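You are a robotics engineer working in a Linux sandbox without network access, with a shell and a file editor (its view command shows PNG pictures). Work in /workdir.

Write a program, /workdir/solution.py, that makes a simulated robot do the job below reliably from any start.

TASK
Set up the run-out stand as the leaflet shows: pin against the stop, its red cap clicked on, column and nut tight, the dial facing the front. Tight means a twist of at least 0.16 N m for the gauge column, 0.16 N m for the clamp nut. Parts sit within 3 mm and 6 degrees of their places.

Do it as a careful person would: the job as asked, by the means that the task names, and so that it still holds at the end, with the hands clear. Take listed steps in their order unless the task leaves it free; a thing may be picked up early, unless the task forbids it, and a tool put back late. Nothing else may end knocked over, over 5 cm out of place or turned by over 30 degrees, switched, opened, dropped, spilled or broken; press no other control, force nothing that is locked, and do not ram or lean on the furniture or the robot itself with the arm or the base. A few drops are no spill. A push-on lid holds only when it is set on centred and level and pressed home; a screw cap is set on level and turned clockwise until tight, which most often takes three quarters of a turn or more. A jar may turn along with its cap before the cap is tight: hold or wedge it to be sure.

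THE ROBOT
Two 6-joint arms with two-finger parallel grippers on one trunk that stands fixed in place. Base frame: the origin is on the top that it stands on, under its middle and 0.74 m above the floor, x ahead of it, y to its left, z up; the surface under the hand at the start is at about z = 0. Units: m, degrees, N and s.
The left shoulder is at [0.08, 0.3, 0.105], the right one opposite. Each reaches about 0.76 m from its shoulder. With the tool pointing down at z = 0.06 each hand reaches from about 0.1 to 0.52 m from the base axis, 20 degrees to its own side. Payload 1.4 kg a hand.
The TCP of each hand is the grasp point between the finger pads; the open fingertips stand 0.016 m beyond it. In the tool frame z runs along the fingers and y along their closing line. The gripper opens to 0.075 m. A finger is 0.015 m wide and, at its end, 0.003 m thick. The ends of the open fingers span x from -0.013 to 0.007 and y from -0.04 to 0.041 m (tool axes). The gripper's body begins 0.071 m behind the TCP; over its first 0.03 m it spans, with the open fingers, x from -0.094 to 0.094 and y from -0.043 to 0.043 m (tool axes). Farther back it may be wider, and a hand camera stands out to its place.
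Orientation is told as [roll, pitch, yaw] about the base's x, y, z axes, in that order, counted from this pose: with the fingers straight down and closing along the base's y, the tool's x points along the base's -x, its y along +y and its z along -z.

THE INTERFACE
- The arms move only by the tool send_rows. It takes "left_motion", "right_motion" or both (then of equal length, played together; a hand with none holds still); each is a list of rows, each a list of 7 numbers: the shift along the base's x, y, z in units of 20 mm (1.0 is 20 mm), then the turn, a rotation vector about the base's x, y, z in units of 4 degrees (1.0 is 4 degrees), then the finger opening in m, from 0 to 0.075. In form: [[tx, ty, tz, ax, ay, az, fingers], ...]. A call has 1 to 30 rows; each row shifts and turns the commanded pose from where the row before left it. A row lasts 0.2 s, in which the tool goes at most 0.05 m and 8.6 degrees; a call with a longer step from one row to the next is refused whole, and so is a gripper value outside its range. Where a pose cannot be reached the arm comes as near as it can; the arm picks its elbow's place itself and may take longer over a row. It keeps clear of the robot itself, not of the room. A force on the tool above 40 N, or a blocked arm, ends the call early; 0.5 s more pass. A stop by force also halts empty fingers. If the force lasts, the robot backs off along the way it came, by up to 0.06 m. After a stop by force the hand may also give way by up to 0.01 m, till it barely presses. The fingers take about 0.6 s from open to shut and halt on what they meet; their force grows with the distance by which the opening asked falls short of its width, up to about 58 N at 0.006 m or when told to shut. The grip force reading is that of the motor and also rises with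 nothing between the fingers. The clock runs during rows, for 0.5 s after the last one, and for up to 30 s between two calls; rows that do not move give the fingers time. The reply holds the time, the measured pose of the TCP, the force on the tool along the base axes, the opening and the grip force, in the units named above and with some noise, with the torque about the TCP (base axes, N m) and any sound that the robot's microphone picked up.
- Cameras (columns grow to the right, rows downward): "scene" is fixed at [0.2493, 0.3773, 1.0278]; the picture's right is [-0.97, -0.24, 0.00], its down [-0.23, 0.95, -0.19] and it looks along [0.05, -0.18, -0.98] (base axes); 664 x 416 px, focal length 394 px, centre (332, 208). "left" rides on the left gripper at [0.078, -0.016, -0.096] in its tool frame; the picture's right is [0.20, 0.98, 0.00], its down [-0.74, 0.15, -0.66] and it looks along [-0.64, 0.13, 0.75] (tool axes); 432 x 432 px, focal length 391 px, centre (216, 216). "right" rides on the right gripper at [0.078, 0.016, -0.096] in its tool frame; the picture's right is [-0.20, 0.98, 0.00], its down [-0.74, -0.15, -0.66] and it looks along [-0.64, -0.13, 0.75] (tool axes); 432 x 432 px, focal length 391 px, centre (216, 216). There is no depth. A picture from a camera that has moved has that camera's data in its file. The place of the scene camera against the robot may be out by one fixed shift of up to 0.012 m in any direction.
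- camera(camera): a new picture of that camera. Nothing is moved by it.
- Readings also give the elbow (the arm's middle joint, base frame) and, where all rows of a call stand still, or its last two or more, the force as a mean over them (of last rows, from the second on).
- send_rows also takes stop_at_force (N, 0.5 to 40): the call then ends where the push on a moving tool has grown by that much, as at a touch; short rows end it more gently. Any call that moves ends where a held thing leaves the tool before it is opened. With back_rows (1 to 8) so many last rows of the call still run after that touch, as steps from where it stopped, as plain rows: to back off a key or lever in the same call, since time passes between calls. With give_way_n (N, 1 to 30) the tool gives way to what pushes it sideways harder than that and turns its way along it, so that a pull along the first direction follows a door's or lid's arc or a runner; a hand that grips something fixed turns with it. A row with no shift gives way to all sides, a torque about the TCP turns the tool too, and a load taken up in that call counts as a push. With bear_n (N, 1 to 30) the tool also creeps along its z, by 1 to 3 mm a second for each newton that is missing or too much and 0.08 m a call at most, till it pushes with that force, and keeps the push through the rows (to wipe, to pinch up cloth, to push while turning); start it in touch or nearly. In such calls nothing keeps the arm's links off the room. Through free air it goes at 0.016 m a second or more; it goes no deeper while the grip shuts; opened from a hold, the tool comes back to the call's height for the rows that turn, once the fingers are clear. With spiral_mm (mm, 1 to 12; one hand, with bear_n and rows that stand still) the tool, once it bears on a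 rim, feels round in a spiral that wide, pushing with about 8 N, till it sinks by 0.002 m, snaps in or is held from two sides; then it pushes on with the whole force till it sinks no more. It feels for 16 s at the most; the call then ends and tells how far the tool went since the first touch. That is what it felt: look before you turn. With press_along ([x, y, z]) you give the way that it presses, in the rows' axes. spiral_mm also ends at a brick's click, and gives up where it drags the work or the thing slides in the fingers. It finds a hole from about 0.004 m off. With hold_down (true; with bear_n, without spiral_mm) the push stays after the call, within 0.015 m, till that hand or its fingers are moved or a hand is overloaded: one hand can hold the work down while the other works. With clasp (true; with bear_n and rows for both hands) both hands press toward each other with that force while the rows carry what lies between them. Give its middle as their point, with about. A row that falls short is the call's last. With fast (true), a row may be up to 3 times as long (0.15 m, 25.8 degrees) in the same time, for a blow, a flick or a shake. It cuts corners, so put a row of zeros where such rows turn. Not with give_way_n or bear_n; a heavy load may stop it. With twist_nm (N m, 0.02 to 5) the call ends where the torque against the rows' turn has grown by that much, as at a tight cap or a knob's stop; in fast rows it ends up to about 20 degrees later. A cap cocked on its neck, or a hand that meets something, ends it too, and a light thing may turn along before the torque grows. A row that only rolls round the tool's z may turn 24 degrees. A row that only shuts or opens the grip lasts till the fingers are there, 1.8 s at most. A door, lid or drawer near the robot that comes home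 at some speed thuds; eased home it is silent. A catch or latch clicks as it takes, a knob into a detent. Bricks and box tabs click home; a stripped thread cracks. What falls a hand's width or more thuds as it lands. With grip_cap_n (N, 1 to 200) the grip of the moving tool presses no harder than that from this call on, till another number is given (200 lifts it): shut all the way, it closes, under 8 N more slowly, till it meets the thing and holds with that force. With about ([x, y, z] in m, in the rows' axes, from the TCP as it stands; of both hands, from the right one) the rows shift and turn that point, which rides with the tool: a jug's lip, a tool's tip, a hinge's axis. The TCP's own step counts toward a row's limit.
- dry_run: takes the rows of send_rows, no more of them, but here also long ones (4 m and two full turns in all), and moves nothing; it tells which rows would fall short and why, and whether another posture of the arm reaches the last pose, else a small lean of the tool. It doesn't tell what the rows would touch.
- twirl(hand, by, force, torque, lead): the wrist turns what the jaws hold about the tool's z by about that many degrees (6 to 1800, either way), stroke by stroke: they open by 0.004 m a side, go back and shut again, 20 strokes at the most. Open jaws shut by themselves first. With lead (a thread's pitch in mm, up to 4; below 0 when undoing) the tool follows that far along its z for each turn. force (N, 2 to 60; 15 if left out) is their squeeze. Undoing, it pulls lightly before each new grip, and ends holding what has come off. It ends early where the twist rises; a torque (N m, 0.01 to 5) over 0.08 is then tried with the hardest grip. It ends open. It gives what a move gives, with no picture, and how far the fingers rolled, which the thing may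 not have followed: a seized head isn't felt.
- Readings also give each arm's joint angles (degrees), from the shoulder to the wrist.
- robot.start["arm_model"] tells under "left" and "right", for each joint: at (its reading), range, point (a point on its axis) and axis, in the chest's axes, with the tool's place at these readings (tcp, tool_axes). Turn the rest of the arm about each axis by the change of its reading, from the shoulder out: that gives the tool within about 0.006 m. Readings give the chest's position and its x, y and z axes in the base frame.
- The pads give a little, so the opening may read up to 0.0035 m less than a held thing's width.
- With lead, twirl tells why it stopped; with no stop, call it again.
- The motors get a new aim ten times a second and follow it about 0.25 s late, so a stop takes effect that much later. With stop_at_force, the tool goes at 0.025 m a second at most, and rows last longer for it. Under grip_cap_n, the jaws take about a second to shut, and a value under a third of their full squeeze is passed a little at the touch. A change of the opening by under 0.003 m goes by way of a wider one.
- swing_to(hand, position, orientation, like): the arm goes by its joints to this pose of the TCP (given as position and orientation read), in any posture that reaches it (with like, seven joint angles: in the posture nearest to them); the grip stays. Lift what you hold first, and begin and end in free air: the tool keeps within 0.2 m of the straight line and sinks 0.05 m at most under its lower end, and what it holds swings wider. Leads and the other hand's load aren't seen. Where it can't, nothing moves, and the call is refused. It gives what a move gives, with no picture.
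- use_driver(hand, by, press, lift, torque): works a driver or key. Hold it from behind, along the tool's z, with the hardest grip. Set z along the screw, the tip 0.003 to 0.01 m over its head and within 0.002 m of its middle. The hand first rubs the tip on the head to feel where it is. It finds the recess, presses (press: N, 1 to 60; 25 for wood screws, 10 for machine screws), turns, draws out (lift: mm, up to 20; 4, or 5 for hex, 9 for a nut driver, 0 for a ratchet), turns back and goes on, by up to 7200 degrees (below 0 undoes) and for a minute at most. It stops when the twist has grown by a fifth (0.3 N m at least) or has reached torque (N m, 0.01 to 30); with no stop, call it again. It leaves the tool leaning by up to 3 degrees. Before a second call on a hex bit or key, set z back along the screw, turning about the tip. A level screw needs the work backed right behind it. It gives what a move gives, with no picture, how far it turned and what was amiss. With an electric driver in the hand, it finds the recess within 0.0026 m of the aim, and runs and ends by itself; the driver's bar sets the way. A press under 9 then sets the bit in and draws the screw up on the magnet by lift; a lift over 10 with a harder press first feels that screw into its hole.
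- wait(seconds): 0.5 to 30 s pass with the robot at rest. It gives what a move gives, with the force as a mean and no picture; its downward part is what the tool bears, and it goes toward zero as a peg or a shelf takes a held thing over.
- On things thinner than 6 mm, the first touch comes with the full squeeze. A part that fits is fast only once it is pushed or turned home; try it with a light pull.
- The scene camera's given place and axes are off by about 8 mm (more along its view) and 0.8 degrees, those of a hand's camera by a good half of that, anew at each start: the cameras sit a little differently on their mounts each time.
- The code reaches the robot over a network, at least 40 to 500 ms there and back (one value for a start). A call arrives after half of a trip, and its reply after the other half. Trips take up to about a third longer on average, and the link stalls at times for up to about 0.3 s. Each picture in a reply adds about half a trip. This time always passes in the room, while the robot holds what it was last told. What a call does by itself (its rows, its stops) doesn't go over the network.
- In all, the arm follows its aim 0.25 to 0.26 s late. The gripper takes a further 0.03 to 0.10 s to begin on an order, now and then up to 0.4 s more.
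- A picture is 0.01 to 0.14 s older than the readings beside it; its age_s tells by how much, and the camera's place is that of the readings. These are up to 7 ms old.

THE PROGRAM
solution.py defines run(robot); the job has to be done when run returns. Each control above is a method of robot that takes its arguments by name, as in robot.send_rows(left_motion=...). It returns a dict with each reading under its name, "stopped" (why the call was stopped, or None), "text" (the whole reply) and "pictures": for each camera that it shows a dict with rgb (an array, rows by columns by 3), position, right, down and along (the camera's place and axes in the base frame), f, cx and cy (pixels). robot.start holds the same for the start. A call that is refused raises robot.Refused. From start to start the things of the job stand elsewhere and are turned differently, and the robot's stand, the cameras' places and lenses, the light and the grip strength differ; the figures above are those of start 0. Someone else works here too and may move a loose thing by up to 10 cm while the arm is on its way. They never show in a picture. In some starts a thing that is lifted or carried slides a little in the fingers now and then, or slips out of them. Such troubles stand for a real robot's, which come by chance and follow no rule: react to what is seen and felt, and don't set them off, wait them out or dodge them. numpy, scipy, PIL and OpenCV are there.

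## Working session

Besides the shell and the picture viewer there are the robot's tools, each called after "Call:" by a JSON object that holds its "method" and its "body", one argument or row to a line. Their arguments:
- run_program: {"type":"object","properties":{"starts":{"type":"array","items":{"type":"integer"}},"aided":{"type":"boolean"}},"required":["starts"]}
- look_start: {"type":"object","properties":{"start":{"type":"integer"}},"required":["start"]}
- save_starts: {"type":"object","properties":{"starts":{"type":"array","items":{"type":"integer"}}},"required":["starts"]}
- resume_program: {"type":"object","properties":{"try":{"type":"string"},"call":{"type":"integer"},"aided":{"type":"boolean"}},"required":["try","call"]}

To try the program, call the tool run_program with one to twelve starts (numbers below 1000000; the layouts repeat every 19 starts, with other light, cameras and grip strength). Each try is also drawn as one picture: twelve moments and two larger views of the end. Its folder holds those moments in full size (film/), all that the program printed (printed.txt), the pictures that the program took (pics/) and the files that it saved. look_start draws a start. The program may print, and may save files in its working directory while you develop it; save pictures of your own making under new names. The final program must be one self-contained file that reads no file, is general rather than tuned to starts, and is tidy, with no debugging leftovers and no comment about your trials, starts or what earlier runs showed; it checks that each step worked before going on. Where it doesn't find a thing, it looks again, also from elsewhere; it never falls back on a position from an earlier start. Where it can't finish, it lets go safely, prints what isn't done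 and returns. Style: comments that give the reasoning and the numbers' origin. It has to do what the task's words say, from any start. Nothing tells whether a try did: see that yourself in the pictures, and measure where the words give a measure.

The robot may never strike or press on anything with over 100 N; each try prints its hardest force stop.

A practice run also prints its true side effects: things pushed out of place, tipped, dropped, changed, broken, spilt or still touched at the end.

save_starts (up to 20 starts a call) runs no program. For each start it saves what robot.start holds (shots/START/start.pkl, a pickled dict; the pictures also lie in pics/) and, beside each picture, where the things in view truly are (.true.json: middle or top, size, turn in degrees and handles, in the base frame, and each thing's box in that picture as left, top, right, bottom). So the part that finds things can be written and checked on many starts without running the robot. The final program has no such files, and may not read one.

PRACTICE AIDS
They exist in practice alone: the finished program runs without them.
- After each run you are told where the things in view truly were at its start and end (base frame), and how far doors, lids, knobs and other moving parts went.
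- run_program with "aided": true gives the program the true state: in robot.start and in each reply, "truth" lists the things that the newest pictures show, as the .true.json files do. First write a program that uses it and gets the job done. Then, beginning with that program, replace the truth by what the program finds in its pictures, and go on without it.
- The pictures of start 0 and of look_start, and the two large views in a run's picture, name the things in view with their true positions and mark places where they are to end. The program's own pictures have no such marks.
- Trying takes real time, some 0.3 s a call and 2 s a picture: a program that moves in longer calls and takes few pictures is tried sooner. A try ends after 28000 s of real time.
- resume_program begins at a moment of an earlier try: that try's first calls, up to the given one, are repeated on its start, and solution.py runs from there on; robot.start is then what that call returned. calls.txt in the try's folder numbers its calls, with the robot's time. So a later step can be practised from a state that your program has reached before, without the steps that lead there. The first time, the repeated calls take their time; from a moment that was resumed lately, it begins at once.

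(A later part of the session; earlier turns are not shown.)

View /workdir/tmp/sc0.png

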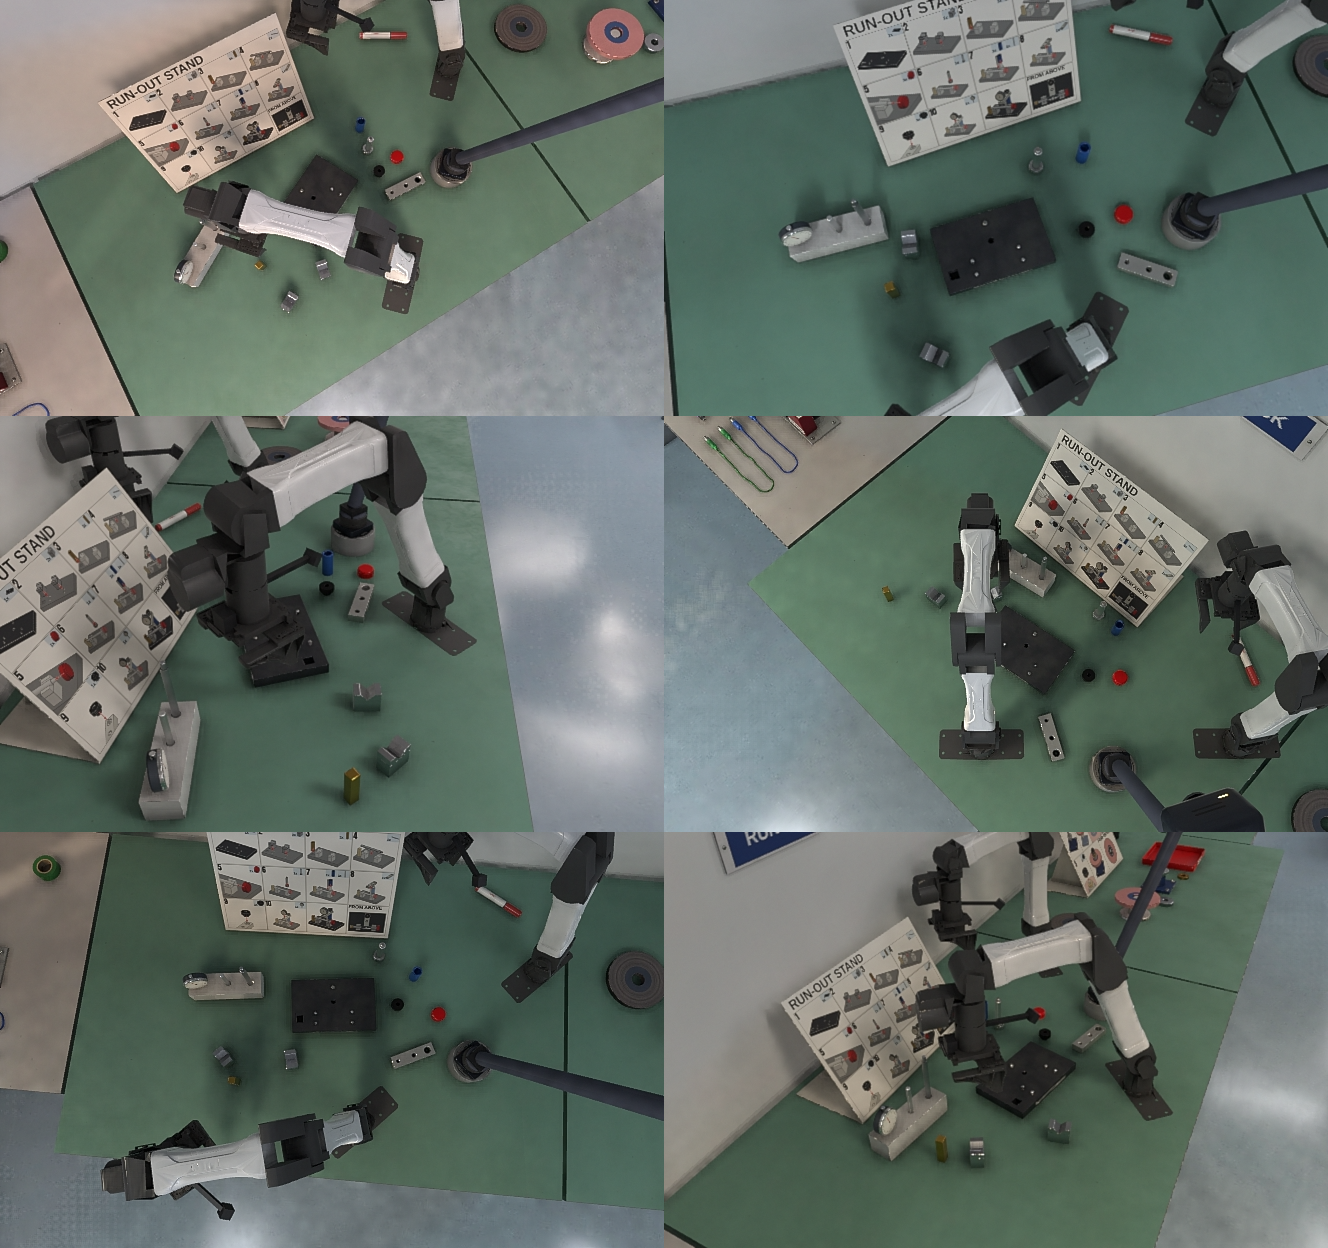

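View /workdir/tmp/sc1.png

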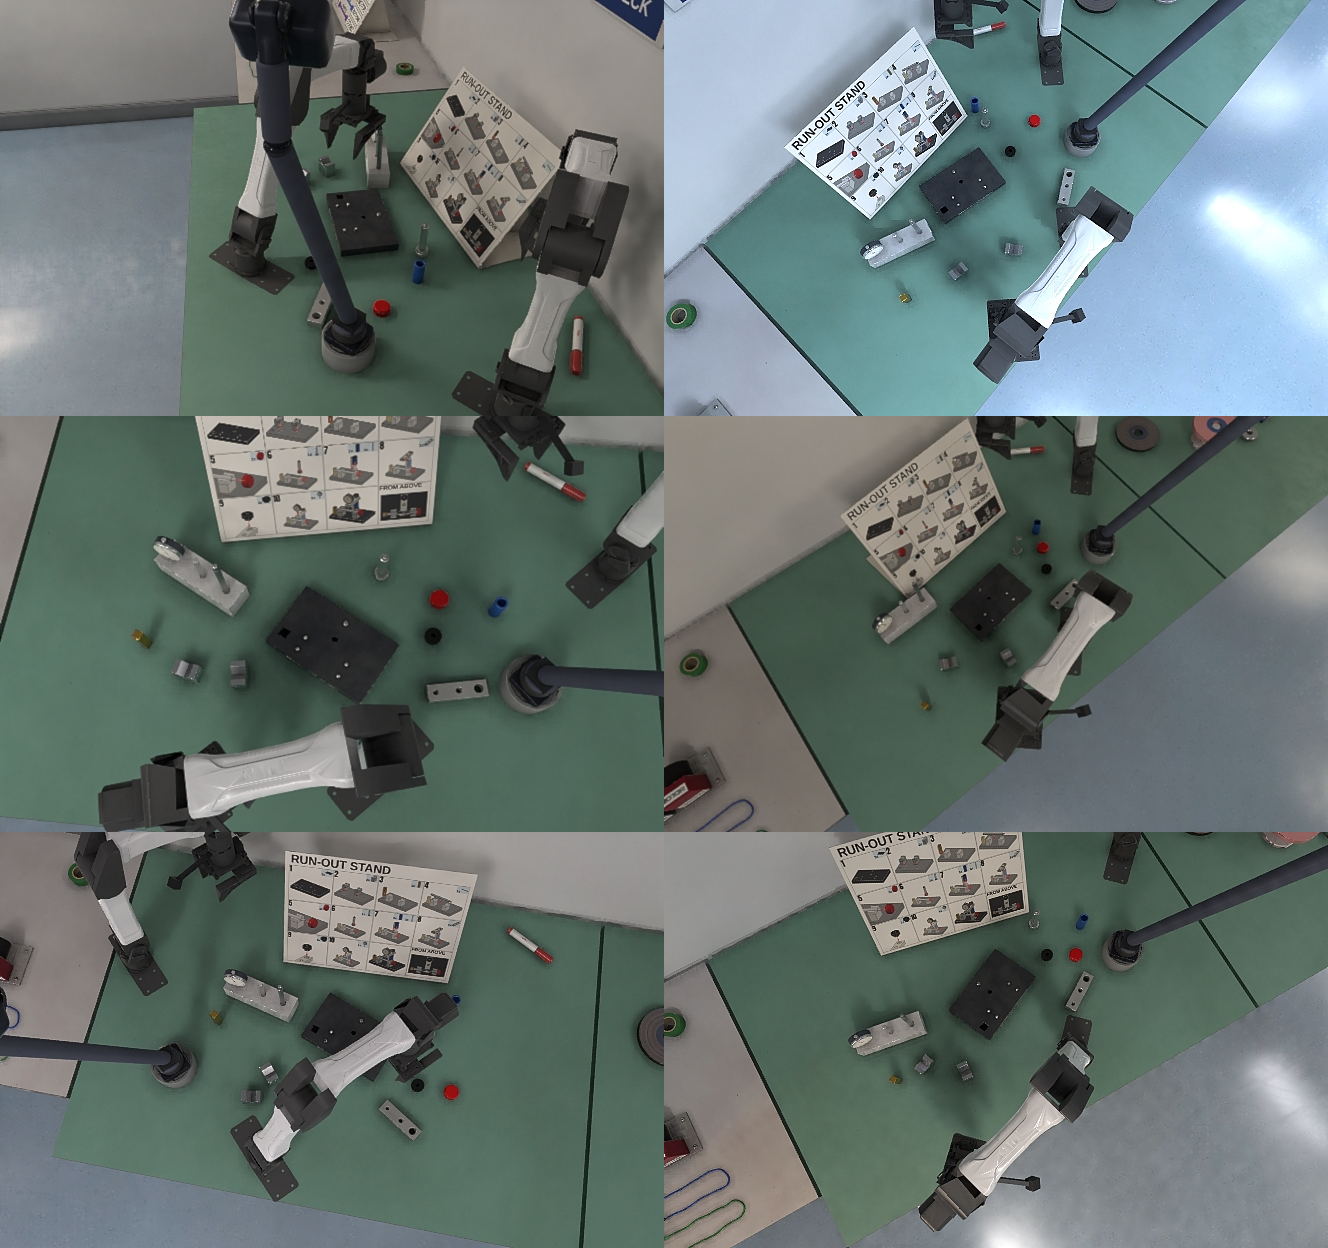

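View /workdir/tmp/sc2.png

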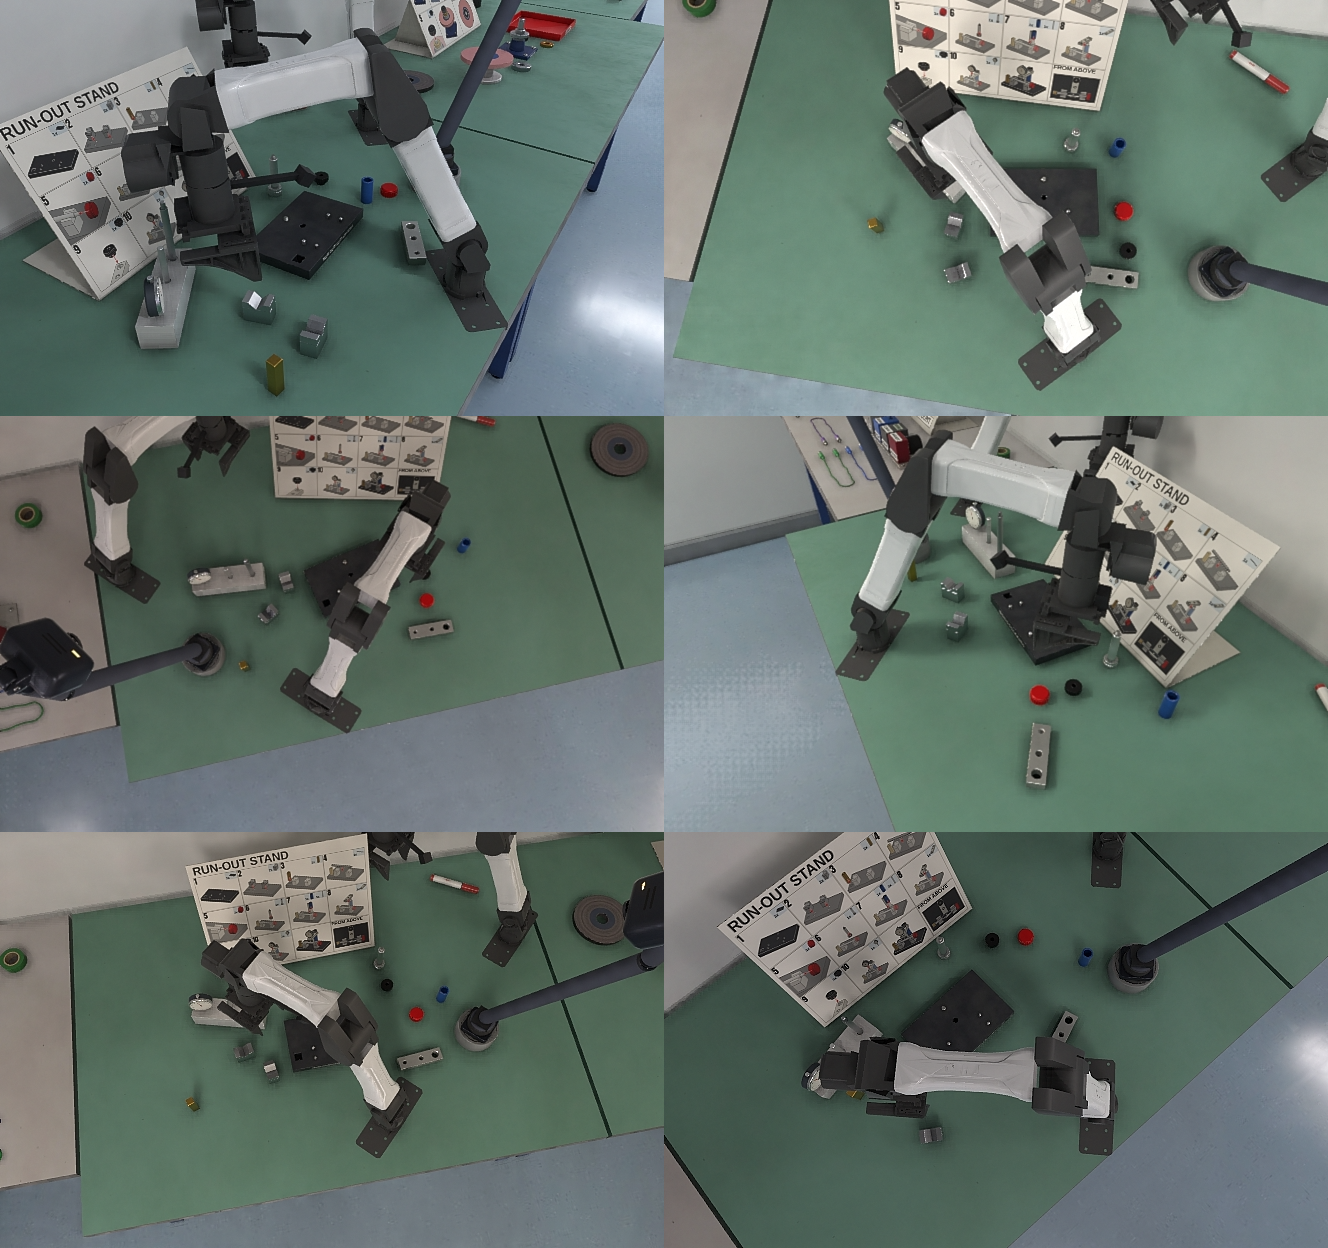

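```bash
cd /workdir; python3 - <<'E'
import json,pickle,glob,collections
T=collections.defaultdict(list)
for s in range(19):
    d=pickle.load(open(f'shots/{s}/start.pkl','rb'))
    print(s,d['left_position'],d['left_orientation'],d['right_position'],d['right_orientation'],d['chest position'], d['arm_model']['left']['point'][0], d['pictures']['scene']['f'],d['pictures']['left']['f'], d['pictures']['scene']['rgb'].shape)
    th={}
    for c in ['scene','left','right']:
        for t in json.load(open(f'shots/{s}/pics/000_{c}.true.json'))['things']:
            th[(t['name'],tuple(t['centre']))]=t
    for k,t in th.items(): T[k[0]].append((s,t['centre'][:2],t['yaw'],t['size']))
for k,v in T.items():
    print(k, set(tuple(x[3]) for x in v))
    print('   ',' '.join(f"{s}:({c[0]:.2f},{c[1]:.2f},{y:.0f})" for s,c,y,_ in v))
E
```

```text
0 [0.3998, 0.2969, 0.1305] [-0.4, -0.5, 0.4] [0.3897, -0.2191, 0.1308] [0.4, -0.4, 0.6] [-0.0, 0.0001, 0.1049] [0.06, 0.3, -0.0409] 394.2 390.6 (416, 664, 3)
1 [0.1867, 0.6239, 0.1086] [-0.2, 0.4, 0.5] [0.309, -0.2969, 0.1812] [0.8, -29.0, -0.6] [-0.0001, 0.0001, 0.1051] [0.06, 0.3, -0.0409] 571.5 390.6 (416, 664, 3)
2 [0.3995, 0.2963, 0.1308] [-0.5, -0.4, 0.4] [0.3899, -0.2189, 0.131] [0.5, -0.5, 0.5] [0.0, 0.0002, 0.1049] [0.06, 0.3, -0.0409] 571.5 390.6 (416, 664, 3)
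3 [0.3994, 0.2963, 0.1299] [-0.5, -0.4, 0.5] [0.3013, -0.2416, 0.1305] [0.4, -0.3, 0.5] [0.0, -0.0, 0.105] [0.06, 0.3, -0.0409] 571.5 390.6 (416, 664, 3)
4 [0.1887, 0.625, 0.1189] [0.2, 0.3, 0.6] [0.3874, -0.2195, 0.1317] [0.3, 0.1, 0.6] [-0.0001, 0.0002, 0.1049] [0.06, 0.3, -0.0409] 426.7 390.6 (416, 664, 3)
5 [0.3995, 0.2968, 0.1354] [-0.5, -0.4, 0.5] [0.3014, -0.2415, 0.1301] [0.5, -0.4, 0.5] [-0.0, -0.0, 0.105] [0.06, 0.3, -0.0409] 571.5 390.6 (416, 664, 3)
6 [0.3994, 0.2965, 0.1308] [-0.5, -0.4, 0.5] [0.3016, -0.2413, 0.1302] [0.5, -0.3, 0.4] [0.0, 0.0001, 0.105] [0.06, 0.3, -0.0409] 571.5 390.6 (416, 664, 3)
7 [0.208, 0.5138, 0.1291] [-0.1, 0.6, 0.6] [0.308, -0.2968, 0.1302] [0.4, -0.3, -0.5] [-0.0001, -0.0, 0.105] [0.06, 0.3, -0.0409] 377.7 390.6 (416, 664, 3)
8 [0.1576, 0.5367, 0.1288] [-0.2, 0.6, 0.5] [0.3007, -0.2418, 0.1301] [0.3, -0.1, 0.5] [-0.0001, 0.0002, 0.105] [0.06, 0.3, -0.0409] 571.5 390.6 (416, 664, 3)
9 [0.1571, 0.5365, 0.1293] [-0.2, 0.6, 0.6] [0.3006, -0.2418, 0.1304] [0.4, -0.2, 0.6] [0.0, -0.0, 0.105] [0.06, 0.3, -0.0409] 365.9 390.6 (416, 664, 3)
10 [0.3084, 0.2968, 0.1299] [-0.4, -0.4, 0.3] [0.3995, -0.2971, 0.1307] [0.4, -0.4, -0.6] [0.0001, 0.0001, 0.1053] [0.06, 0.3, -0.0409] 571.5 390.6 (416, 664, 3)
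11 [0.187, 0.6253, 0.1212] [0.3, 0.3, 0.6] [0.3893, -0.219, 0.1309] [0.4, -0.2, 0.5] [0.0001, -0.0001, 0.1049] [0.06, 0.3, -0.0409] 405.4 390.6 (416, 664, 3)
12 [0.4, 0.2959, 0.1159] [-0.6, -0.5, 0.5] [0.3082, -0.2969, 0.1301] [0.5, -0.3, -0.4] [0.0, -0.0001, 0.1051] [0.06, 0.3, -0.0409] 571.5 390.6 (416, 664, 3)
13 [0.3993, 0.2962, 0.1305] [-0.6, -0.4, 0.5] [0.3896, -0.2188, 0.1308] [0.6, -0.4, 0.6] [-0.0, -0.0, 0.105] [0.06, 0.3, -0.0409] 526.8 390.6 (416, 664, 3)
14 [0.3889, 0.2186, 0.1306] [-0.7, -0.3, -0.6] [0.3994, -0.2967, 0.1307] [0.5, -0.4, -0.6] [-0.0001, -0.0, 0.1049] [0.06, 0.3, -0.0409] 571.5 390.6 (416, 664, 3)
15 [0.389, 0.2188, 0.1327] [-0.5, -0.3, -0.5] [0.3995, -0.2964, 0.131] [0.5, -0.4, -0.5] [-0.0, -0.0, 0.105] [0.06, 0.3, -0.0409] 475.5 390.6 (416, 664, 3)
16 [0.3991, 0.2963, 0.1307] [-0.5, -0.4, 0.4] [0.3887, -0.2187, 0.131] [0.5, -0.3, 0.4] [-0.0, -0.0, 0.105] [0.06, 0.3, -0.0409] 571.5 390.6 (416, 664, 3)
17 [0.3993, 0.2965, 0.1292] [-0.5, -0.4, 0.5] [0.3084, -0.2971, 0.1302] [0.4, -0.4, -0.5] [-0.0, -0.0, 0.1052] [0.06, 0.3, -0.0409] 486.8 390.6 (416, 664, 3)
18 [0.3992, 0.2966, 0.1291] [-0.4, -0.4, 0.4] [0.301, -0.2412, 0.1302] [0.5, -0.2, 0.4] [-0.0001, 0.0, 0.105] [0.06, 0.3, -0.0409] 543.8 390.6 (416, 664, 3)
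stand base {(0.208, 0.132, 0.031)}
    0:(0.33,0.17,-108) 1:(0.30,0.23,-132) 2:(0.32,0.17,-112) 3:(0.29,0.20,-125) 4:(0.32,0.17,-128) 5:(0.29,0.20,-147) 6:(0.32,0.18,-135) 7:(0.35,0.12,-148) 8:(0.29,0.22,-164) 9:(0.30,0.22,-126) 10:(0.39,-0.18,-67) 11:(0.30,0.20,-110) 12:(0.29,0.12,-130) 13:(0.30,0.18,-126) 14:(0.36,-0.20,-34) 15:(0.36,-0.15,-48) 16:(0.29,0.22,-134) 17:(0.37,0.15,-131) 18:(0.34,0.17,-156)
vee block {(0.026, 0.044, 0.04)}
    0:(0.26,0.34,-147) 0:(0.32,0.44,-16) 1:(0.44,0.30,-143) 1:(0.29,0.45,-84) 2:(0.29,0.39,-127) 2:(0.34,0.50,-85) 3:(0.43,0.27,-160) 3:(0.42,0.42,-39) 4:(0.28,0.33,-121) 4:(0.39,0.45,-89) 5:(0.29,0.38,-120) 5:(0.46,0.38,-15) 6:(0.36,0.40,-108) 6:(0.44,0.37,-24) 7:(0.22,0.32,-102) 7:(0.37,0.37,-53) 8:(0.35,0.39,-127) 8:(0.41,0.46,-57) 9:(0.23,0.38,-141) 9:(0.39,0.42,-69) 10:(0.18,-0.14,-2) 10:(0.11,-0.17,55) 11:(0.31,0.42,-139) 11:(0.42,0.43,-23) 12:(0.40,0.30,-116) 12:(0.33,0.38,-32) 13:(0.36,0.35,-141) 13:(0.29,0.39,-17) 14:(0.26,-0.07,-40) 14:(0.17,-0.08,75) 15:(0.21,-0.23,-9) 15:(0.16,-0.12,76) 16:(0.35,0.37,-126) 16:(0.43,0.37,-36) 17:(0.46,0.26,-121) 17:(0.40,0.39,-76) 18:(0.25,0.33,-117) 18:(0.31,0.46,-78)
end stop {(0.016, 0.016, 0.062)}
    0:(0.41,0.37,-122) 1:(0.42,0.39,-128) 2:(0.43,0.51,-93) 3:(0.43,0.54,-159) 4:(0.33,0.47,-139) 5:(0.53,0.36,-129) 7:(0.51,0.43,-153) 8:(0.51,0.49,-158) 9:(0.43,0.54,-125) 10:(0.14,0.04,-72) 11:(0.47,0.49,-103) 12:(0.39,0.45,-140) 13:(0.45,0.47,-108) 14:(0.03,-0.10,-36) 15:(0.05,-0.09,-35) 16:(0.45,0.54,-116) 17:(0.56,0.32,-117) 18:(0.57,0.47,-152)
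stepped test pin {(0.012, 0.012, 0.15)}
    0:(0.55,0.31,-104) 1:(0.52,0.31,-135) 2:(0.56,0.25,-125) 3:(0.47,0.15,-124) 4:(0.49,0.29,-128) 5:(0.52,0.23,-144) 6:(0.49,0.24,-144) 7:(0.47,0.26,-157) 8:(0.48,0.31,-164) 9:(0.49,0.25,-132) 10:(0.30,-0.02,-59) 11:(0.48,0.34,-145) 12:(0.53,0.19,-99) 13:(0.44,0.30,-169) 14:(0.23,0.01,-51) 15:(0.23,0.00,-45) 16:(0.47,0.28,-150) 17:(0.56,0.19,-123) 18:(0.55,0.25,-143)
guide rod {(0.01, 0.01, 0.094)}
    0:(0.56,0.36,-104) 1:(0.56,0.35,-135) 2:(0.59,0.30,-125) 3:(0.50,0.20,-124) 4:(0.52,0.33,-128) 5:(0.57,0.26,-144) 6:(0.53,0.27,-144) 7:(0.52,0.28,-157) 8:(0.54,0.33,-164) 9:(0.53,0.29,-132) 10:(0.27,0.03,-59) 11:(0.52,0.37,-145) 12:(0.53,0.24,-99) 14:(0.19,0.05,-51) 15:(0.19,0.04,-45) 16:(0.52,0.31,-150) 17:(0.59,0.24,-123) 18:(0.59,0.28,-143)
height sleeve {(0.024, 0.024, 0.051)}
    0:(0.26,-0.06,-171) 1:(0.24,-0.03,-153) 2:(0.11,0.05,-108) 3:(0.34,-0.04,-122) 4:(0.25,-0.04,-105) 5:(0.31,-0.07,-104) 6:(0.24,-0.02,-151) 7:(0.31,-0.13,-173) 8:(0.14,-0.06,-101) 9:(0.19,-0.04,-126) 10:(0.65,-0.25,-26) 11:(0.12,-0.05,-128) 12:(0.15,0.02,-132) 13:(0.30,-0.00,-110) 14:(0.58,-0.40,-70) 15:(0.63,-0.31,-66) 16:(0.12,-0.03,-138) 17:(0.10,-0.02,-125) 18:(0.08,0.03,-171)
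gauge arm {(0.03, 0.108, 0.016)}
    0:(0.11,0.08,132) 1:(0.03,0.12,100) 2:(0.13,0.18,127) 3:(0.07,0.14,105) 4:(0.10,0.10,161) 5:(0.09,0.11,121) 6:(0.06,0.10,109) 7:(0.06,0.14,163) 8:(0.07,0.11,146) 9:(0.08,0.16,143) 10:(0.37,-0.41,-168) 11:(0.08,0.14,167) 12:(0.11,0.18,170) 13:(0.12,0.17,136) 14:(0.35,-0.44,-138) 15:(0.44,-0.46,-172) 16:(0.07,0.14,140) 17:(0.15,0.16,157) 18:(0.11,0.19,152)
dial gauge {(0.056, 0.02, 0.109)}
    0:(0.58,0.43,-92) 1:(0.61,0.40,-123) 2:(0.63,0.35,-113) 3:(0.54,0.25,-112) 4:(0.56,0.39,-116) 5:(0.62,0.30,-132) 6:(0.59,0.31,-132) 7:(0.58,0.31,-145) 8:(0.60,0.35,-152) 9:(0.57,0.34,-120) 10:(0.23,0.09,-47) 11:(0.58,0.41,-133) 12:(0.54,0.31,-87) 13:(0.56,0.32,-157) 14:(0.15,0.10,-39) 15:(0.14,0.09,-33) 16:(0.58,0.34,-138) 17:(0.63,0.29,-111) 18:(0.65,0.32,-131)
turning cap {(0.036, 0.036, 0.017)}
    0:(0.14,0.00,-136) 1:(0.12,0.04,-108) 2:(0.05,0.11,-169) 3:(0.22,-0.04,-152) 4:(0.14,-0.02,-145) 5:(0.17,-0.03,-168) 6:(0.12,0.00,-148) 7:(0.13,-0.07,-110) 8:(0.23,0.01,-154) 9:(0.17,0.02,-125) 10:(0.51,-0.42,-17) 11:(0.11,0.04,-119) 12:(0.10,0.01,-125) 13:(0.20,0.06,-150) 14:(0.41,-0.39,-64) 15:(0.41,-0.34,-65) 16:(0.14,0.04,-137) 17:(0.24,-0.06,-99) 18:(0.14,-0.01,-127)
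gauge column {(0.028, 0.028, 0.09)}
    0:(0.23,0.00,-128) 1:(0.31,0.04,-113) 3:(0.38,0.01,-119) 4:(0.35,-0.01,-114) 5:(0.29,-0.02,-143) 6:(0.32,0.02,-161) 7:(0.28,-0.07,-155) 8:(0.34,0.06,-111) 9:(0.24,0.04,-155) 10:(0.56,-0.28,-29) 11:(0.25,-0.01,-120) 12:(0.33,-0.04,-134) 13:(0.37,0.06,-138) 14:(0.54,-0.26,-60) 15:(0.52,-0.22,-48) 16:(0.30,-0.02,-152) 17:(0.41,-0.01,-127) 18:(0.22,0.00,-122)
clamp nut {(0.032, 0.032, 0.02)}
    0:(0.18,0.06,-149) 1:(0.16,0.11,-122) 2:(0.16,0.11,-159) 3:(0.22,0.04,-145) 4:(0.22,0.04,-124) 5:(0.19,0.06,-167) 6:(0.14,0.19,-135) 7:(0.21,0.03,-174) 8:(0.18,0.07,-134) 9:(0.15,0.09,-144) 10:(0.45,-0.36,-67) 11:(0.19,0.06,-116) 12:(0.23,-0.06,-162) 13:(0.13,0.11,-132) 14:(0.47,-0.35,-52) 15:(0.47,-0.31,-33) 16:(0.25,0.02,-138) 17:(0.31,-0.04,-172) 18:(0.13,0.11,-151)
gauge holder {(0.176, 0.054, 0.046)}
    0:(0.56,0.37,-104) 2:(0.60,0.30,-125) 3:(0.50,0.20,-124) 4:(0.53,0.34,-128) 5:(0.57,0.26,-144) 6:(0.54,0.28,-144) 7:(0.53,0.28,-157) 10:(0.27,0.03,-59) 11:(0.53,0.38,-145) 12:(0.54,0.25,-99) 13:(0.50,0.31,-169) 14:(0.19,0.05,-51) 15:(0.19,0.05,-45) 16:(0.53,0.31,-150) 17:(0.60,0.24,-123) 18:(0.60,0.28,-143)
marker pen {(0.135, 0.02, 0.018)}
    0:(0.26,-0.35,-165) 1:(0.26,-0.35,-165) 2:(0.26,-0.35,-165) 3:(0.26,-0.35,-165) 4:(0.26,-0.35,-165) 5:(0.26,-0.35,-165) 6:(0.26,-0.35,-165) 7:(0.26,-0.42,-165) 8:(0.26,-0.35,-165) 9:(0.26,-0.35,-165) 12:(0.26,-0.42,-165) 13:(0.26,-0.35,-165) 16:(0.26,-0.35,-165) 17:(0.30,-0.38,-165) 18:(0.26,-0.35,-165)
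leaflet {(0.42, 0.193, 0.265)}
    0:(0.61,0.03,-135) 1:(0.51,-0.04,-130) 2:(0.58,0.02,-141) 3:(0.56,-0.00,-133) 4:(0.58,0.03,-133) 5:(0.58,0.00,-137) 6:(0.55,0.01,-126) 7:(0.55,-0.01,-132) 8:(0.55,0.03,-124) 9:(0.50,0.01,-127) 10:(0.58,0.02,-42) 11:(0.50,-0.01,-147) 12:(0.57,0.00,-132) 13:(0.60,0.06,-134) 14:(0.63,-0.05,-59) 15:(0.55,-0.03,-45) 16:(0.55,0.03,-133) 17:(0.58,-0.04,-134) 18:(0.57,0.00,-136)
insulating tape {(0.062, 0.062, 0.019)}
    10:(0.06,0.59,-45)
```

```bash
mkdir -p /workdir/dev; cd /workdir; cat > dev/kin.py <<'E'
import numpy as np
from scipy.spatial.transform import Rotation as Rot
R_DOWN=np.diag([-1.,1.,-1.])
def rotv(v): return Rot.from_rotvec(v).as_matrix()
def logR(R): return Rot.from_matrix(R).as_rotvec()
def rpy2R(o): return Rot.from_euler('xyz',o,degrees=True).as_matrix()@R_DOWN
def R2rpy(R): return Rot.from_matrix(R@R_DOWN.T).as_euler('xyz',degrees=True)
def unit(v):
    v=np.asarray(v,float); return v/np.linalg.norm(v)
class Kin:
    def __init__(s,start,side):
        m=start['arm_model'][side]; idx=[0,1,3,4,5,6]
        s.q0=np.radians(np.array(m['at'])[idx]); s.lim=np.radians(np.array(m['range'])[idx])
        ch=np.array(start['chest position'])
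        s.pt=np.array(m['point'])[idx]+ch; s.ax=np.array([unit(a) for a in np.array(m['axis'])[idx]])
        s.p0=np.array(m['tcp'])+ch
        U,_,Vt=np.linalg.svd(np.array(m['tool_axes']).T); s.R0=U@Vt
    def fk(s,q,full=False):
        R=np.eye(3);t=np.zeros(3);P=[];A=[]
        for i in range(6):
            P.append(R@s.pt[i]+t);A.append(R@s.ax[i])
            Ri=rotv(s.ax[i]*(q[i]-s.q0[i])); ti=s.pt[i]-Ri@s.pt[i]
            t=R@ti+t;R=R@Ri
        if full: return R@s.p0+t,R@s.R0,np.array(P),np.array(A)
        return R@s.p0+t,R@s.R0
    def ik(s,p,R,q=None,it=60):
        q=(s.q0 if q is None else q).copy()
        for _ in range(it):
            pp,RR,P,A=s.fk(q,True)
            e=np.r_[p-pp,0.2*logR(R@RR.T)]
            if np.linalg.norm(e)<1e-6:break
            J=np.vstack([np.cross(A,pp-P).T,0.2*A.T])
            d=np.linalg.solve(J.T@J+1e-5*np.eye(6),J.T@e)
            q=q+d*min(1,0.4/np.abs(d).max())
        return q,np.linalg.norm(e)
    def margin(s,q): return np.degrees(np.minimum(q-s.lim[:,0],s.lim[:,1]-q))
E
python3 - <<'E'
import sys,pickle;sys.path.insert(0,'/workdir/dev')
from kin import *
d=pickle.load(open('/workdir/shots/0/start.pkl','rb'))
k=Kin(d,'left')
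print(k.fk(k.q0)[1],rpy2R(d['left_orientation']))
print(np.linalg.norm(np.diff(k.pt,axis=0),axis=1))
for pitch in [0,-10,-20,-30,-45,-60,-90,10,20,30]:
  print('pitch',pitch)
  for r in [0.1,0.15,0.2,0.25,0.3,0.35,0.4,0.45,0.5,0.55,0.6]:
    ok=[]
    for z in np.arange(0,0.45,0.01):
        q,e=k.ik(np.array([0.06+r,0.3,z]),rpy2R([0,pitch,0]),it=30)
        if e<1e-4 and k.margin(q).min()>0: ok.append(z)
    print('  r',r,(round(min(ok),2),round(max(ok),2)) if ok else None,end='')
  print()
E
```

```text
[[-0.99993418 -0.00761774  0.00857931]
 [-0.00768272  0.99994185 -0.00756774]
 [-0.00852116 -0.00763315 -0.99993456]] [[-0.99993755 -0.00692017  0.00877485]
 [-0.00698099  0.99995169 -0.00692017]
 [-0.00872654 -0.00698099 -0.99993755]]
[0.04552823 0.26402809 0.25218763 0.08381533 0.05302018]
pitch 0
  r 0.1 (np.float64(0.0), np.float64(0.14))  r 0.15 (np.float64(0.0), np.float64(0.16))  r 0.2 (np.float64(0.0), np.float64(0.17))  r 0.25 (np.float64(0.0), np.float64(0.17))  r 0.3 (np.float64(0.0), np.float64(0.16))  r 0.35 (np.float64(0.0), np.float64(0.14))  r 0.4 (np.float64(0.0), np.float64(0.11))  r 0.45 (np.float64(0.0), np.float64(0.05))  r 0.5 None  r 0.55 None  r 0.6 None
pitch -10
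  r 0.1 (np.float64(0.0), np.float64(0.16))  r 0.15 (np.float64(0.0), np.float64(0.19))  r 0.2 (np.float64(0.0), np.float64(0.21))  r 0.25 (np.float64(0.0), np.float64(0.21))  r 0.3 (np.float64(0.0), np.float64(0.21))  r 0.35 (np.float64(0.0), np.float64(0.19))  r 0.4 (np.float64(0.0), np.float64(0.17))  r 0.45 (np.float64(0.0), np.float64(0.12))  r 0.5 (np.float64(0.0), np.float64(0.04))  r 0.55 None  r 0.6 None
pitch -20
  r 0.1 (np.float64(0.0), np.float64(0.19))  r 0.15 (np.float64(0.0), np.float64(0.22))  r 0.2 (np.float64(0.0), np.float64(0.24))  r 0.25 (np.float64(0.0), np.float64(0.25))  r 0.3 (np.float64(0.0), np.float64(0.25))  r 0.35 (np.float64(0.0), np.float64(0.25))  r 0.4 (np.float64(0.0), np.float64(0.22))  r 0.45 (np.float64(0.0), np.float64(0.19))  r 0.5 (np.float64(0.0), np.float64(0.13))  r 0.55 (np.float64(0.0), np.float64(0.02))  r 0.6 None
pitch -30
  r 0.1 (np.float64(0.0), np.float64(0.22))  r 0.15 (np.float64(0.0), np.float64(0.26))  r 0.2 (np.float64(0.0), np.float64(0.29))  r 0.25 (np.float64(0.0), np.float64(0.3))  r 0.3 (np.float64(0.0), np.float64(0.3))  r 0.35 (np.float64(0.0), np.float64(0.29))  r 0.4 (np.float64(0.0), np.float64(0.28))  r 0.45 (np.float64(0.0), np.float64(0.25))  r 0.5 (np.float64(0.0), np.float64(0.2))  r 0.55 (np.float64(0.0), np.float64(0.13))  r 0.6 (np.float64(0.0), np.float64(0.01))
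pitch -45
  r 0.1 (np.float64(0.06), np.float64(0.29))  r 0.15 (np.float64(0.0), np.float64(0.33))  r 0.2 (np.float64(0.0), np.float64(0.36))  r 0.25 (np.float64(0.0), np.float64(0.37))  r 0.3 (np.float64(0.0), np.float64(0.37))  r 0.35 (np.float64(0.0), np.float64(0.37))  r 0.4 (np.float64(0.0), np.float64(0.35))  r 0.45 (np.float64(0.0), np.float64(0.33))  r 0.5 (np.float64(0.0), np.float64(0.29))  r 0.55 (np.float64(0.0), np.float64(0.24))  r 0.6 (np.float64(0.0), np.float64(0.17))
pitch -60
  r 0.1 (np.float64(0.16), np.float64(0.37))  r 0.15 (np.float64(0.1), np.float64(0.41))  r 0.2 (np.float64(0.04), np.float64(0.43))  r 0.25 (np.float64(0.02), np.float64(0.44))  r 0.3 (np.float64(0.0), np.float64(0.44))  r 0.35 (np.float64(0.0), np.float64(0.44))  r 0.4 (np.float64(0.0), np.float64(0.42))  r 0.45 (np.float64(0.0), np.float64(0.4))  r 0.5 (np.float64(0.0), np.float64(0.37))  r 0.55 (np.float64(0.0), np.float64(0.33))  r 0.6 (np.float64(0.0), np.float64(0.28))
pitch -90
  r 0.1 (np.float64(0.31), np.float64(0.44))  r 0.15 (np.float64(0.28), np.float64(0.44))  r 0.2 (np.float64(0.22), np.float64(0.44))  r 0.25 (np.float64(0.15), np.float64(0.44))  r 0.3 (np.float64(0.14), np.float64(0.44))  r 0.35 (np.float64(0.09), np.float64(0.44))  r 0.4 (np.float64(0.08), np.float64(0.44))  r 0.45 (np.float64(0.06), np.float64(0.44))  r 0.5 (np.float64(0.02), np.float64(0.44))  r 0.55 (np.float64(0.0), np.float64(0.44))  r 0.6 (np.float64(0.0), np.float64(0.44))
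pitch 10
  r 0.1 (np.float64(0.0), np.float64(0.13))  r 0.15 (np.float64(0.0), np.float64(0.14))  r 0.2 (np.float64(0.0), np.float64(0.14))  r 0.25 (np.float64(0.0), np.float64(0.14))  r 0.3 (np.float64(0.0), np.float64(0.12))  r 0.35 (np.float64(0.0), np.float64(0.09))  r 0.4 (np.float64(0.0), np.float64(0.03))  r 0.45 None  r 0.5 None  r 0.55 None  r 0.6 None
pitch 20
  r 0.1 (np.float64(0.0), np.float64(0.11))  r 0.15 (np.float64(0.0), np.float64(0.12))  r 0.2 (np.float64(0.0), np.float64(0.11))  r 0.25 (np.float64(0.0), np.float64(0.1))  r 0.3 (np.float64(0.0), np.float64(0.07))  r 0.35 (np.float64(0.0), np.float64(0.02))  r 0.4 None  r 0.45 None  r 0.5 None  r 0.55 None  r 0.6 None
pitch 30
  r 0.1 (np.float64(0.0), np.float64(0.1))  r 0.15 (np.float64(0.0), np.float64(0.09))  r 0.2 (np.float64(0.0), np.float64(0.08))  r 0.25 (np.float64(0.0), np.float64(0.05))  r 0.3 (np.float64(0.0), np.float64(0.01))  r 0.35 None  r 0.4 None  r 0.45 None  r 0.5 None  r 0.55 None  r 0.6 None
```

Call:
{"method": "look_start", "body": {
  "start": 8
}}

```text
time: 0.0
left_position: [0.1576, 0.5367, 0.1288]
left_orientation: [-0.2, 0.6, 0.5]
left_contact_force: [0.6, -0.1, 0.7]
left_moment: [-0.02, 0.0, 0.03]
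left_finger_gap: 0.0749
left_grip_force: 0.1
left_joint angles: [-59.0, 1.3, 0.0, 102.5, 76.7, 90.4, -58.4]
left_elbow: [0.0762, 0.323, 0.367]
right_position: [0.3007, -0.2418, 0.1301]
right_orientation: [0.3, -0.1, 0.5]
right_contact_force: [0.5, 0.3, 0.9]
right_moment: [0.0, 0.02, -0.03]
right_finger_gap: 0.075
right_grip_force: 0.1
right_joint angles: [11.5, 3.8, 0.0, 99.4, 76.6, 89.7, 10.9]
right_elbow: [0.0954, -0.2901, 0.3684]
chest position: [-0.0001, 0.0002, 0.105]
chest axes: [[1.0, 0.0, 0.0], [0.0, 1.0, 0.0], [0.0, 0.0, 1.0]]
pictures: runs/002_start8/pics/000_scene.png, runs/002_start8/pics/000_right.png, runs/002_start8/pics/000_left.png
```

```bash
cd /workdir; cat > dev/explore_head.py <<'E'
import time,json,pickle
class H:
    def __init__(s,robot,side):
        s.r=robot;s.side=side;s.k=Kin(robot.start,side);s.last=robot.start
        s.p,s.R=s.pose();s.g=0.075
    def pose(s):
        return np.array(s.last[s.side+'_position']),rpy2R(s.last[s.side+'_orientation'])
    def q(s): return np.radians(np.array(s.last[s.side+'_joint angles'])[[0,1,3,4,5,6]])
    def rows(s,p,R,step=0.03,ang=7,g=None):
        d=p-s.p;w=np.degrees(logR(R@s.R.T))
        n=int(max(1,np.ceil(np.linalg.norm(d)/step),np.ceil(np.linalg.norm(w)/ang)))
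        s.p,s.R=np.array(p),R
        if g is not None: s.g=g
        return [[*map(float,d/n/0.02),*map(float,w/n/4),s.g] for _ in range(n)]
    def send(s,rows,**kw):
        for i in range(0,len(rows),30):
            s.last=s.r.send_rows(**{s.side+'_motion':rows[i:i+30]},**kw)
        p,R=s.pose()
        print('t',s.last['time'],'cmd',s.p.round(4),R2rpy(s.R).round(1),'err',((p-s.p)*1000).round(1),np.degrees(logR(R@s.R.T)).round(1),'F',s.last[s.side+'_contact_force'],s.last[s.side+'_moment'],'gap',s.last[s.side+'_finger_gap'],s.last['stopped'],list(s.last['pictures']))
        return s.last
    def go(s,p,R,step=0.03,ang=7,g=None,**kw): return s.send(s.rows(np.array(p,float),R,step,ang,g),**kw)
def Rz(a): return rotv([0,0,np.radians(a)])
def Ry(a): return rotv([0,np.radians(a),0])
def Rx(a): return rotv([np.radians(a),0,0])
E
cat dev/kin.py dev/explore_head.py > solution.py; cat >> solution.py <<'E'
def run(robot):
    h=H(robot,'left')
    T={t['name']:t for t in robot.start['truth']}
    L=T['leaflet'];c=np.array(L['centre']);a=np.radians(L['yaw'])
    ex=np.array([np.cos(a),np.sin(a),0]);n=np.array([np.sin(a),-np.cos(a),0])
    camp=np.array([0.078,-0.016,-0.096]);al=unit([-0.64,0.13,0.75])
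    r=h.go([0.25,0.40,0.2],Ry(-20))
    print(r['text']);print(r.keys())
    for zz,pitch,dist in [(0.19,-20,0.17),(0.12,-12,0.18),(0.05,0,0.22)]:
        for u in [-0.14,-0.05,0.05,0.14]:
            tgt=c+ex*u+n*(0.0965-zz*0.5);tgt[2]=zz
            yaw=np.degrees(np.arctan2(-n[1],-n[0]))-11
            R=Rz(yaw)@Ry(pitch)
            d=unit(R@al-0.15*R@unit([-0.74,0.15,-0.66]))
            p=tgt-dist*d-R@camp
            r=h.go(p,R)
            r=robot.camera(camera='left')
    print(r['text'],r.keys())
E
```

```text
(no output)
```

Call:
{"method": "run_program", "body": {
  "starts": [8],
  "aided": true
}}

```text
start 8: the program ran to its end; ended at 20 s after 25 calls; force stops 1, the hardest at 42 N; side effects: none; picture: runs/003_start8/film.png
truly, at the start (base frame, m): stand base middle [0.286, 0.224, 0.016], turned -164.0 degrees; vee block middle [0.346, 0.391, 0.02], turned -127.0 degrees; vee block middle [0.412, 0.459, 0.02], turned -57.0 degrees; end stop middle [0.51, 0.487, 0.031], turned -158.0 degrees; stepped test pin middle [0.483, 0.314, 0.083], turned -164.0 degrees; guide rod middle [0.535, 0.33, 0.065], turned -164.0 degrees; height sleeve middle [0.141, -0.058, 0.025], turned -101.0 degrees; gauge arm middle [0.075, 0.106, 0.008], turned 146.0 degrees; dial gauge middle [0.602, 0.349, 0.061], turned -152.0 degrees; turning cap middle [0.225, 0.009, 0.009], turned -154.0 degrees; gauge column middle [0.336, 0.059, 0.045], turned -111.0 degrees; clamp nut middle [0.178, 0.071, 0.01], turned -134.0 degrees; marker pen middle [0.262, -0.346, 0.009], turned -165.0 degrees; leaflet middle [0.55, 0.029, 0.133], turned -124.0 degrees
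truly, at the end (base frame, m): stand base middle [0.286, 0.224, 0.016], turned -164.0 degrees; vee block middle [0.412, 0.459, 0.02], turned -57.0 degrees; end stop middle [0.51, 0.487, 0.031], turned -158.0 degrees; stepped test pin middle [0.483, 0.314, 0.083], turned -164.0 degrees; guide rod middle [0.535, 0.33, 0.065], turned -164.0 degrees; height sleeve middle [0.141, -0.058, 0.025], turned -101.0 degrees; gauge arm middle [0.075, 0.106, 0.008], turned 146.0 degrees; dial gauge middle [0.602, 0.349, 0.061], turned -152.0 degrees; turning cap middle [0.225, 0.009, 0.009], turned -154.0 degrees; gauge column middle [0.336, 0.059, 0.045], turned -111.0 degrees; clamp nut middle [0.178, 0.071, 0.01], turned -134.0 degrees; marker pen middle [0.262, -0.346, 0.009], turned -165.0 degrees; leaflet middle [0.55, 0.029, 0.133], turned -124.0 degrees; gauge holder middle [0.542, 0.332, 0.023], turned -164.0 degrees
 angles', 'left_elbow', 'left hand out of reach, approached as far as the arm can', 'right_position', 'right_orientation', 'right_contact_force', 'right_moment', 'right_finger_gap', 'right_grip_force', 'right_joint angles', 'right_elbow', "left joints allow a turn about the tool's z of", 'chest position', 'chest axes', 'truth', 'pictures'])
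t 2.9 cmd [0.6446 0.1252 0.1495] [180.  20. 135.] err [-406.2  346.8  -24.3] [ -62.4 -125.5   16. ] F [-2.0, 0.3, 0.2] [0.02, 0.01, -0.04] gap 0.0749 None []
t 4.4 cmd [0.5943 0.0506 0.1495] [180.  20. 135.] err [-405.2  348.7  -24.3] [ -62.8 -125.2   16.2] F [0.0, 0.1, 0.3] [0.04, -0.03, -0.01] gap 0.0749 None []
t 5.6 cmd [ 0.5384 -0.0323  0.1495] [180.  20. 135.] err [-365.8  406.5  -26.3] [ -62.5 -125.4   16.1] F [0.8, 0.2, 0.2] [0.01, 0.02, -0.01] gap 0.0749 None []
t 6.6 cmd [ 0.488  -0.1069  0.1495] [180.  20. 135.] err [-321.   473.   -27.7] [ -62.4 -125.7   15.8] F [0.8, 1.2, -0.5] [0.03, 0.02, 0.02] gap 0.0749 None []
t 9.4 cmd [0.6156 0.1433 0.0689] [-180.   12.  135.] err [-320.1  470.1  -28.2] [ -60. -129.    9.] F [-1.7, -1.1, 0.5] [0.0, -0.01, 0.02] gap 0.0749 None []
t 11.0 cmd [0.5652 0.0687 0.0689] [-180.   12.  135.] err [-326.1  470.6  -24.6] [ -61.2 -125.9   11. ] F [1.4, 0.9, -0.3] [0.0, 0.04, -0.02] gap 0.0749 None []
t 12.6 cmd [ 0.5093 -0.0142  0.0689] [-180.   12.  135.] err [-323.6  471.   -24.4] [ -61.4 -125.9   10.4] F [1.2, 0.5, -0.9] [0.03, 0.03, -0.03] gap 0.0749 None []
t 14.2 cmd [ 0.459  -0.0888  0.0689] [-180.   12.  135.] err [-320.2  473.7  -26.7] [ -61.8 -126.6    9.3] F [0.8, -0.2, -0.1] [0.04, -0.04, -0.04] gap 0.0749 None []
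t 16.3 cmd [ 0.5905  0.1529 -0.0395] [180.   0. 135.] err [-425.1  302.1   63.2] [ -58.1 -128.4   19.7] F [0.2, 0.9, 1.5] [0.1, -0.01, -0.06] gap 0.0749 stopped in row 7 (left hand): the force on the tool passed its limit at 42 N (the readings are from after the stop); the commanded pose is now the measured one []
t 18.0 cmd [ 0.5401  0.0783 -0.0395] [180.   0. 135.] err [-425.2  302.2   66.1] [ -58.3 -128.1   21.4] F [1.3, -0.3, 1.8] [0.11, -0.25, -0.09] gap 0.0749 None []
t 19.0 cmd [ 0.4842 -0.0046 -0.0395] [180.   0. 135.] err [-369.4  384.9   65.3] [ -58.2 -128.4   21.2] F [2.9, 0.8, 3.8] [0.12, -0.22, -0.11] gap 0.0749 None []
t 20.0 cmd [ 0.4339 -0.0792 -0.0395] [180.   0. 135.] err [-319.1  459.5   65.3] [ -58.2 -128.4   21.2] F [2.6, 1.2, 1.7] [0.11, -0.12, -0.02] gap 0.0749 None []
taken dict_keys(['stopped', 'text', 'taken', 'truth', 'pictures'])
```

```bash
cd /workdir; head -c 2500 runs/003_start8/printed.txt; ls runs/003_start8; head -5 runs/003_start8/calls.txt; sed -i 's/\[0.25,0.40,0.2\],Ry(-20))/[0.25,0.40,0.2],Ry(-20)@R_DOWN)/; s/R=Rz(yaw)@Ry(pitch)$/R=Rz(yaw)@Ry(pitch)@R_DOWN/' solution.py
```

```text
t 1.4 cmd [0.25 0.4  0.2 ] [180.  20. 180.] err [-79.1 119.  -64.6] [  -0.2 -139.5    0.3] F [-0.8, -0.5, -0.4] [-0.01, -0.06, 0.0] gap 0.0749 None []
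time: 1.4
left_position: [0.1709, 0.519, 0.1354]
left_orientation: [-0.3, 20.5, -0.2]
left_contact_force: [-0.8, -0.5, -0.4]
left_moment: [-0.01, -0.06, 0.0]
left_finger_gap: 0.0749
left_grip_force: 0.0
left_joint angles: [-46.2, 11.2, 0.0, 96.4, 87.1, 104.5, -44.4]
left_elbow: [0.1103, 0.3519, 0.3636]
left hand out of reach, approached as far as the arm can: row 4 (row 4: joint 4 at its end (1 is at the shoulder); short by 0.009 m and 7.0 degrees)
right_position: [0.3007, -0.2418, 0.1301]
right_orientation: [0.3, -0.1, 0.5]
right_contact_force: [-0.1, 0.6, 0.5]
right_moment: [0.0, 0.0, 0.01]
right_finger_gap: 0.075
right_grip_force: 0.1
right_joint angles: [11.5, 3.8, 0.0, 99.4, 76.5, 89.7, 10.9]
right_elbow: [0.0954, -0.2901, 0.3684]
left joints allow a turn about the tool's z of: [30.0, -50.0]
chest position: [-0.0001, 0.0002, 0.105]
chest axes: [[1.0, 0.0, 0.0], [0.0, 1.0, 0.0], [0.0, 0.0, 1.0]]
dict_keys(['stopped', 'text', 'time', 'left_position', 'left_orientation', 'left_contact_force', 'left_moment', 'left_finger_gap', 'left_grip_force', 'left_joint angles', 'left_elbow', 'left hand out of reach, approached as far as the arm can', 'right_position', 'right_orientation', 'right_contact_force', 'right_moment', 'right_finger_gap', 'right_grip_force', 'right_joint angles', 'right_elbow', "left joints allow a turn about the tool's z of", 'chest position', 'chest axes', 'truth', 'pictures'])
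t 2.9 cmd [0.6446 0.1252 0.1495] [180.  20. 135.] err [-406.2  346.8  -24.3] [ -62.4 -125.5   16. ] F [-2.0, 0.3, 0.2] [0.02, 0.01, -0.04] gap 0.0749 None []
t 4.4 cmd [0.5943 0.0506 0.1495] [180.  20. 135.] err [-405.2  348.7  -24.3] [ -62.8 -125.2   16.2] F [0.0, 0.1, 0.3] [0.04, -0.03, -0.01] gap 0.0749 None []
t 5.6 cmd [ 0.5384 -0.0323  0.1495] [180.  20. 135.] err [-365.8  406.5  -26.3] [ -62.5 -125.4   16.1] F [0.8, 0.2, 0.2] [0.01, 0.02, -0.01] gap 0.0749 None []
t 6.6 cmd [ 0.488  -0.1069  0.1495] [180.  20. 135.] err [-321.   473.   -27.7] [ -62.4 -125.7   15.8] F [0.8, 1.2, -0.5] [0.03, 0.02, 0.02] gap 0.0749 None []
t 9.4 cmd [0.6156 0.1433 0.0689] [-180.   12.  135.] err [-320.1  470.1  -28.2] [ -60. -129.    9.] F [-1.7, -1.1, 0.5] [0.0, -0.01, 0.02] gap 0.0749 None []
t 11.0 cmd [0.5652 0.0687 0.0689] [-180.   12.  135.] err [-326.1  470.6  -24.6] [ -61.2 -125.9   11. ] F [1.4, 0.9, -0.3] [0.0, 0.04, -0.calls.txt
film
film.png
pics
printed.txt
solution.py
1 1.4 s send_rows
2 2.9 s send_rows
3 3.0 s camera
4 4.4 s send_rows
5 4.5 s camera
```

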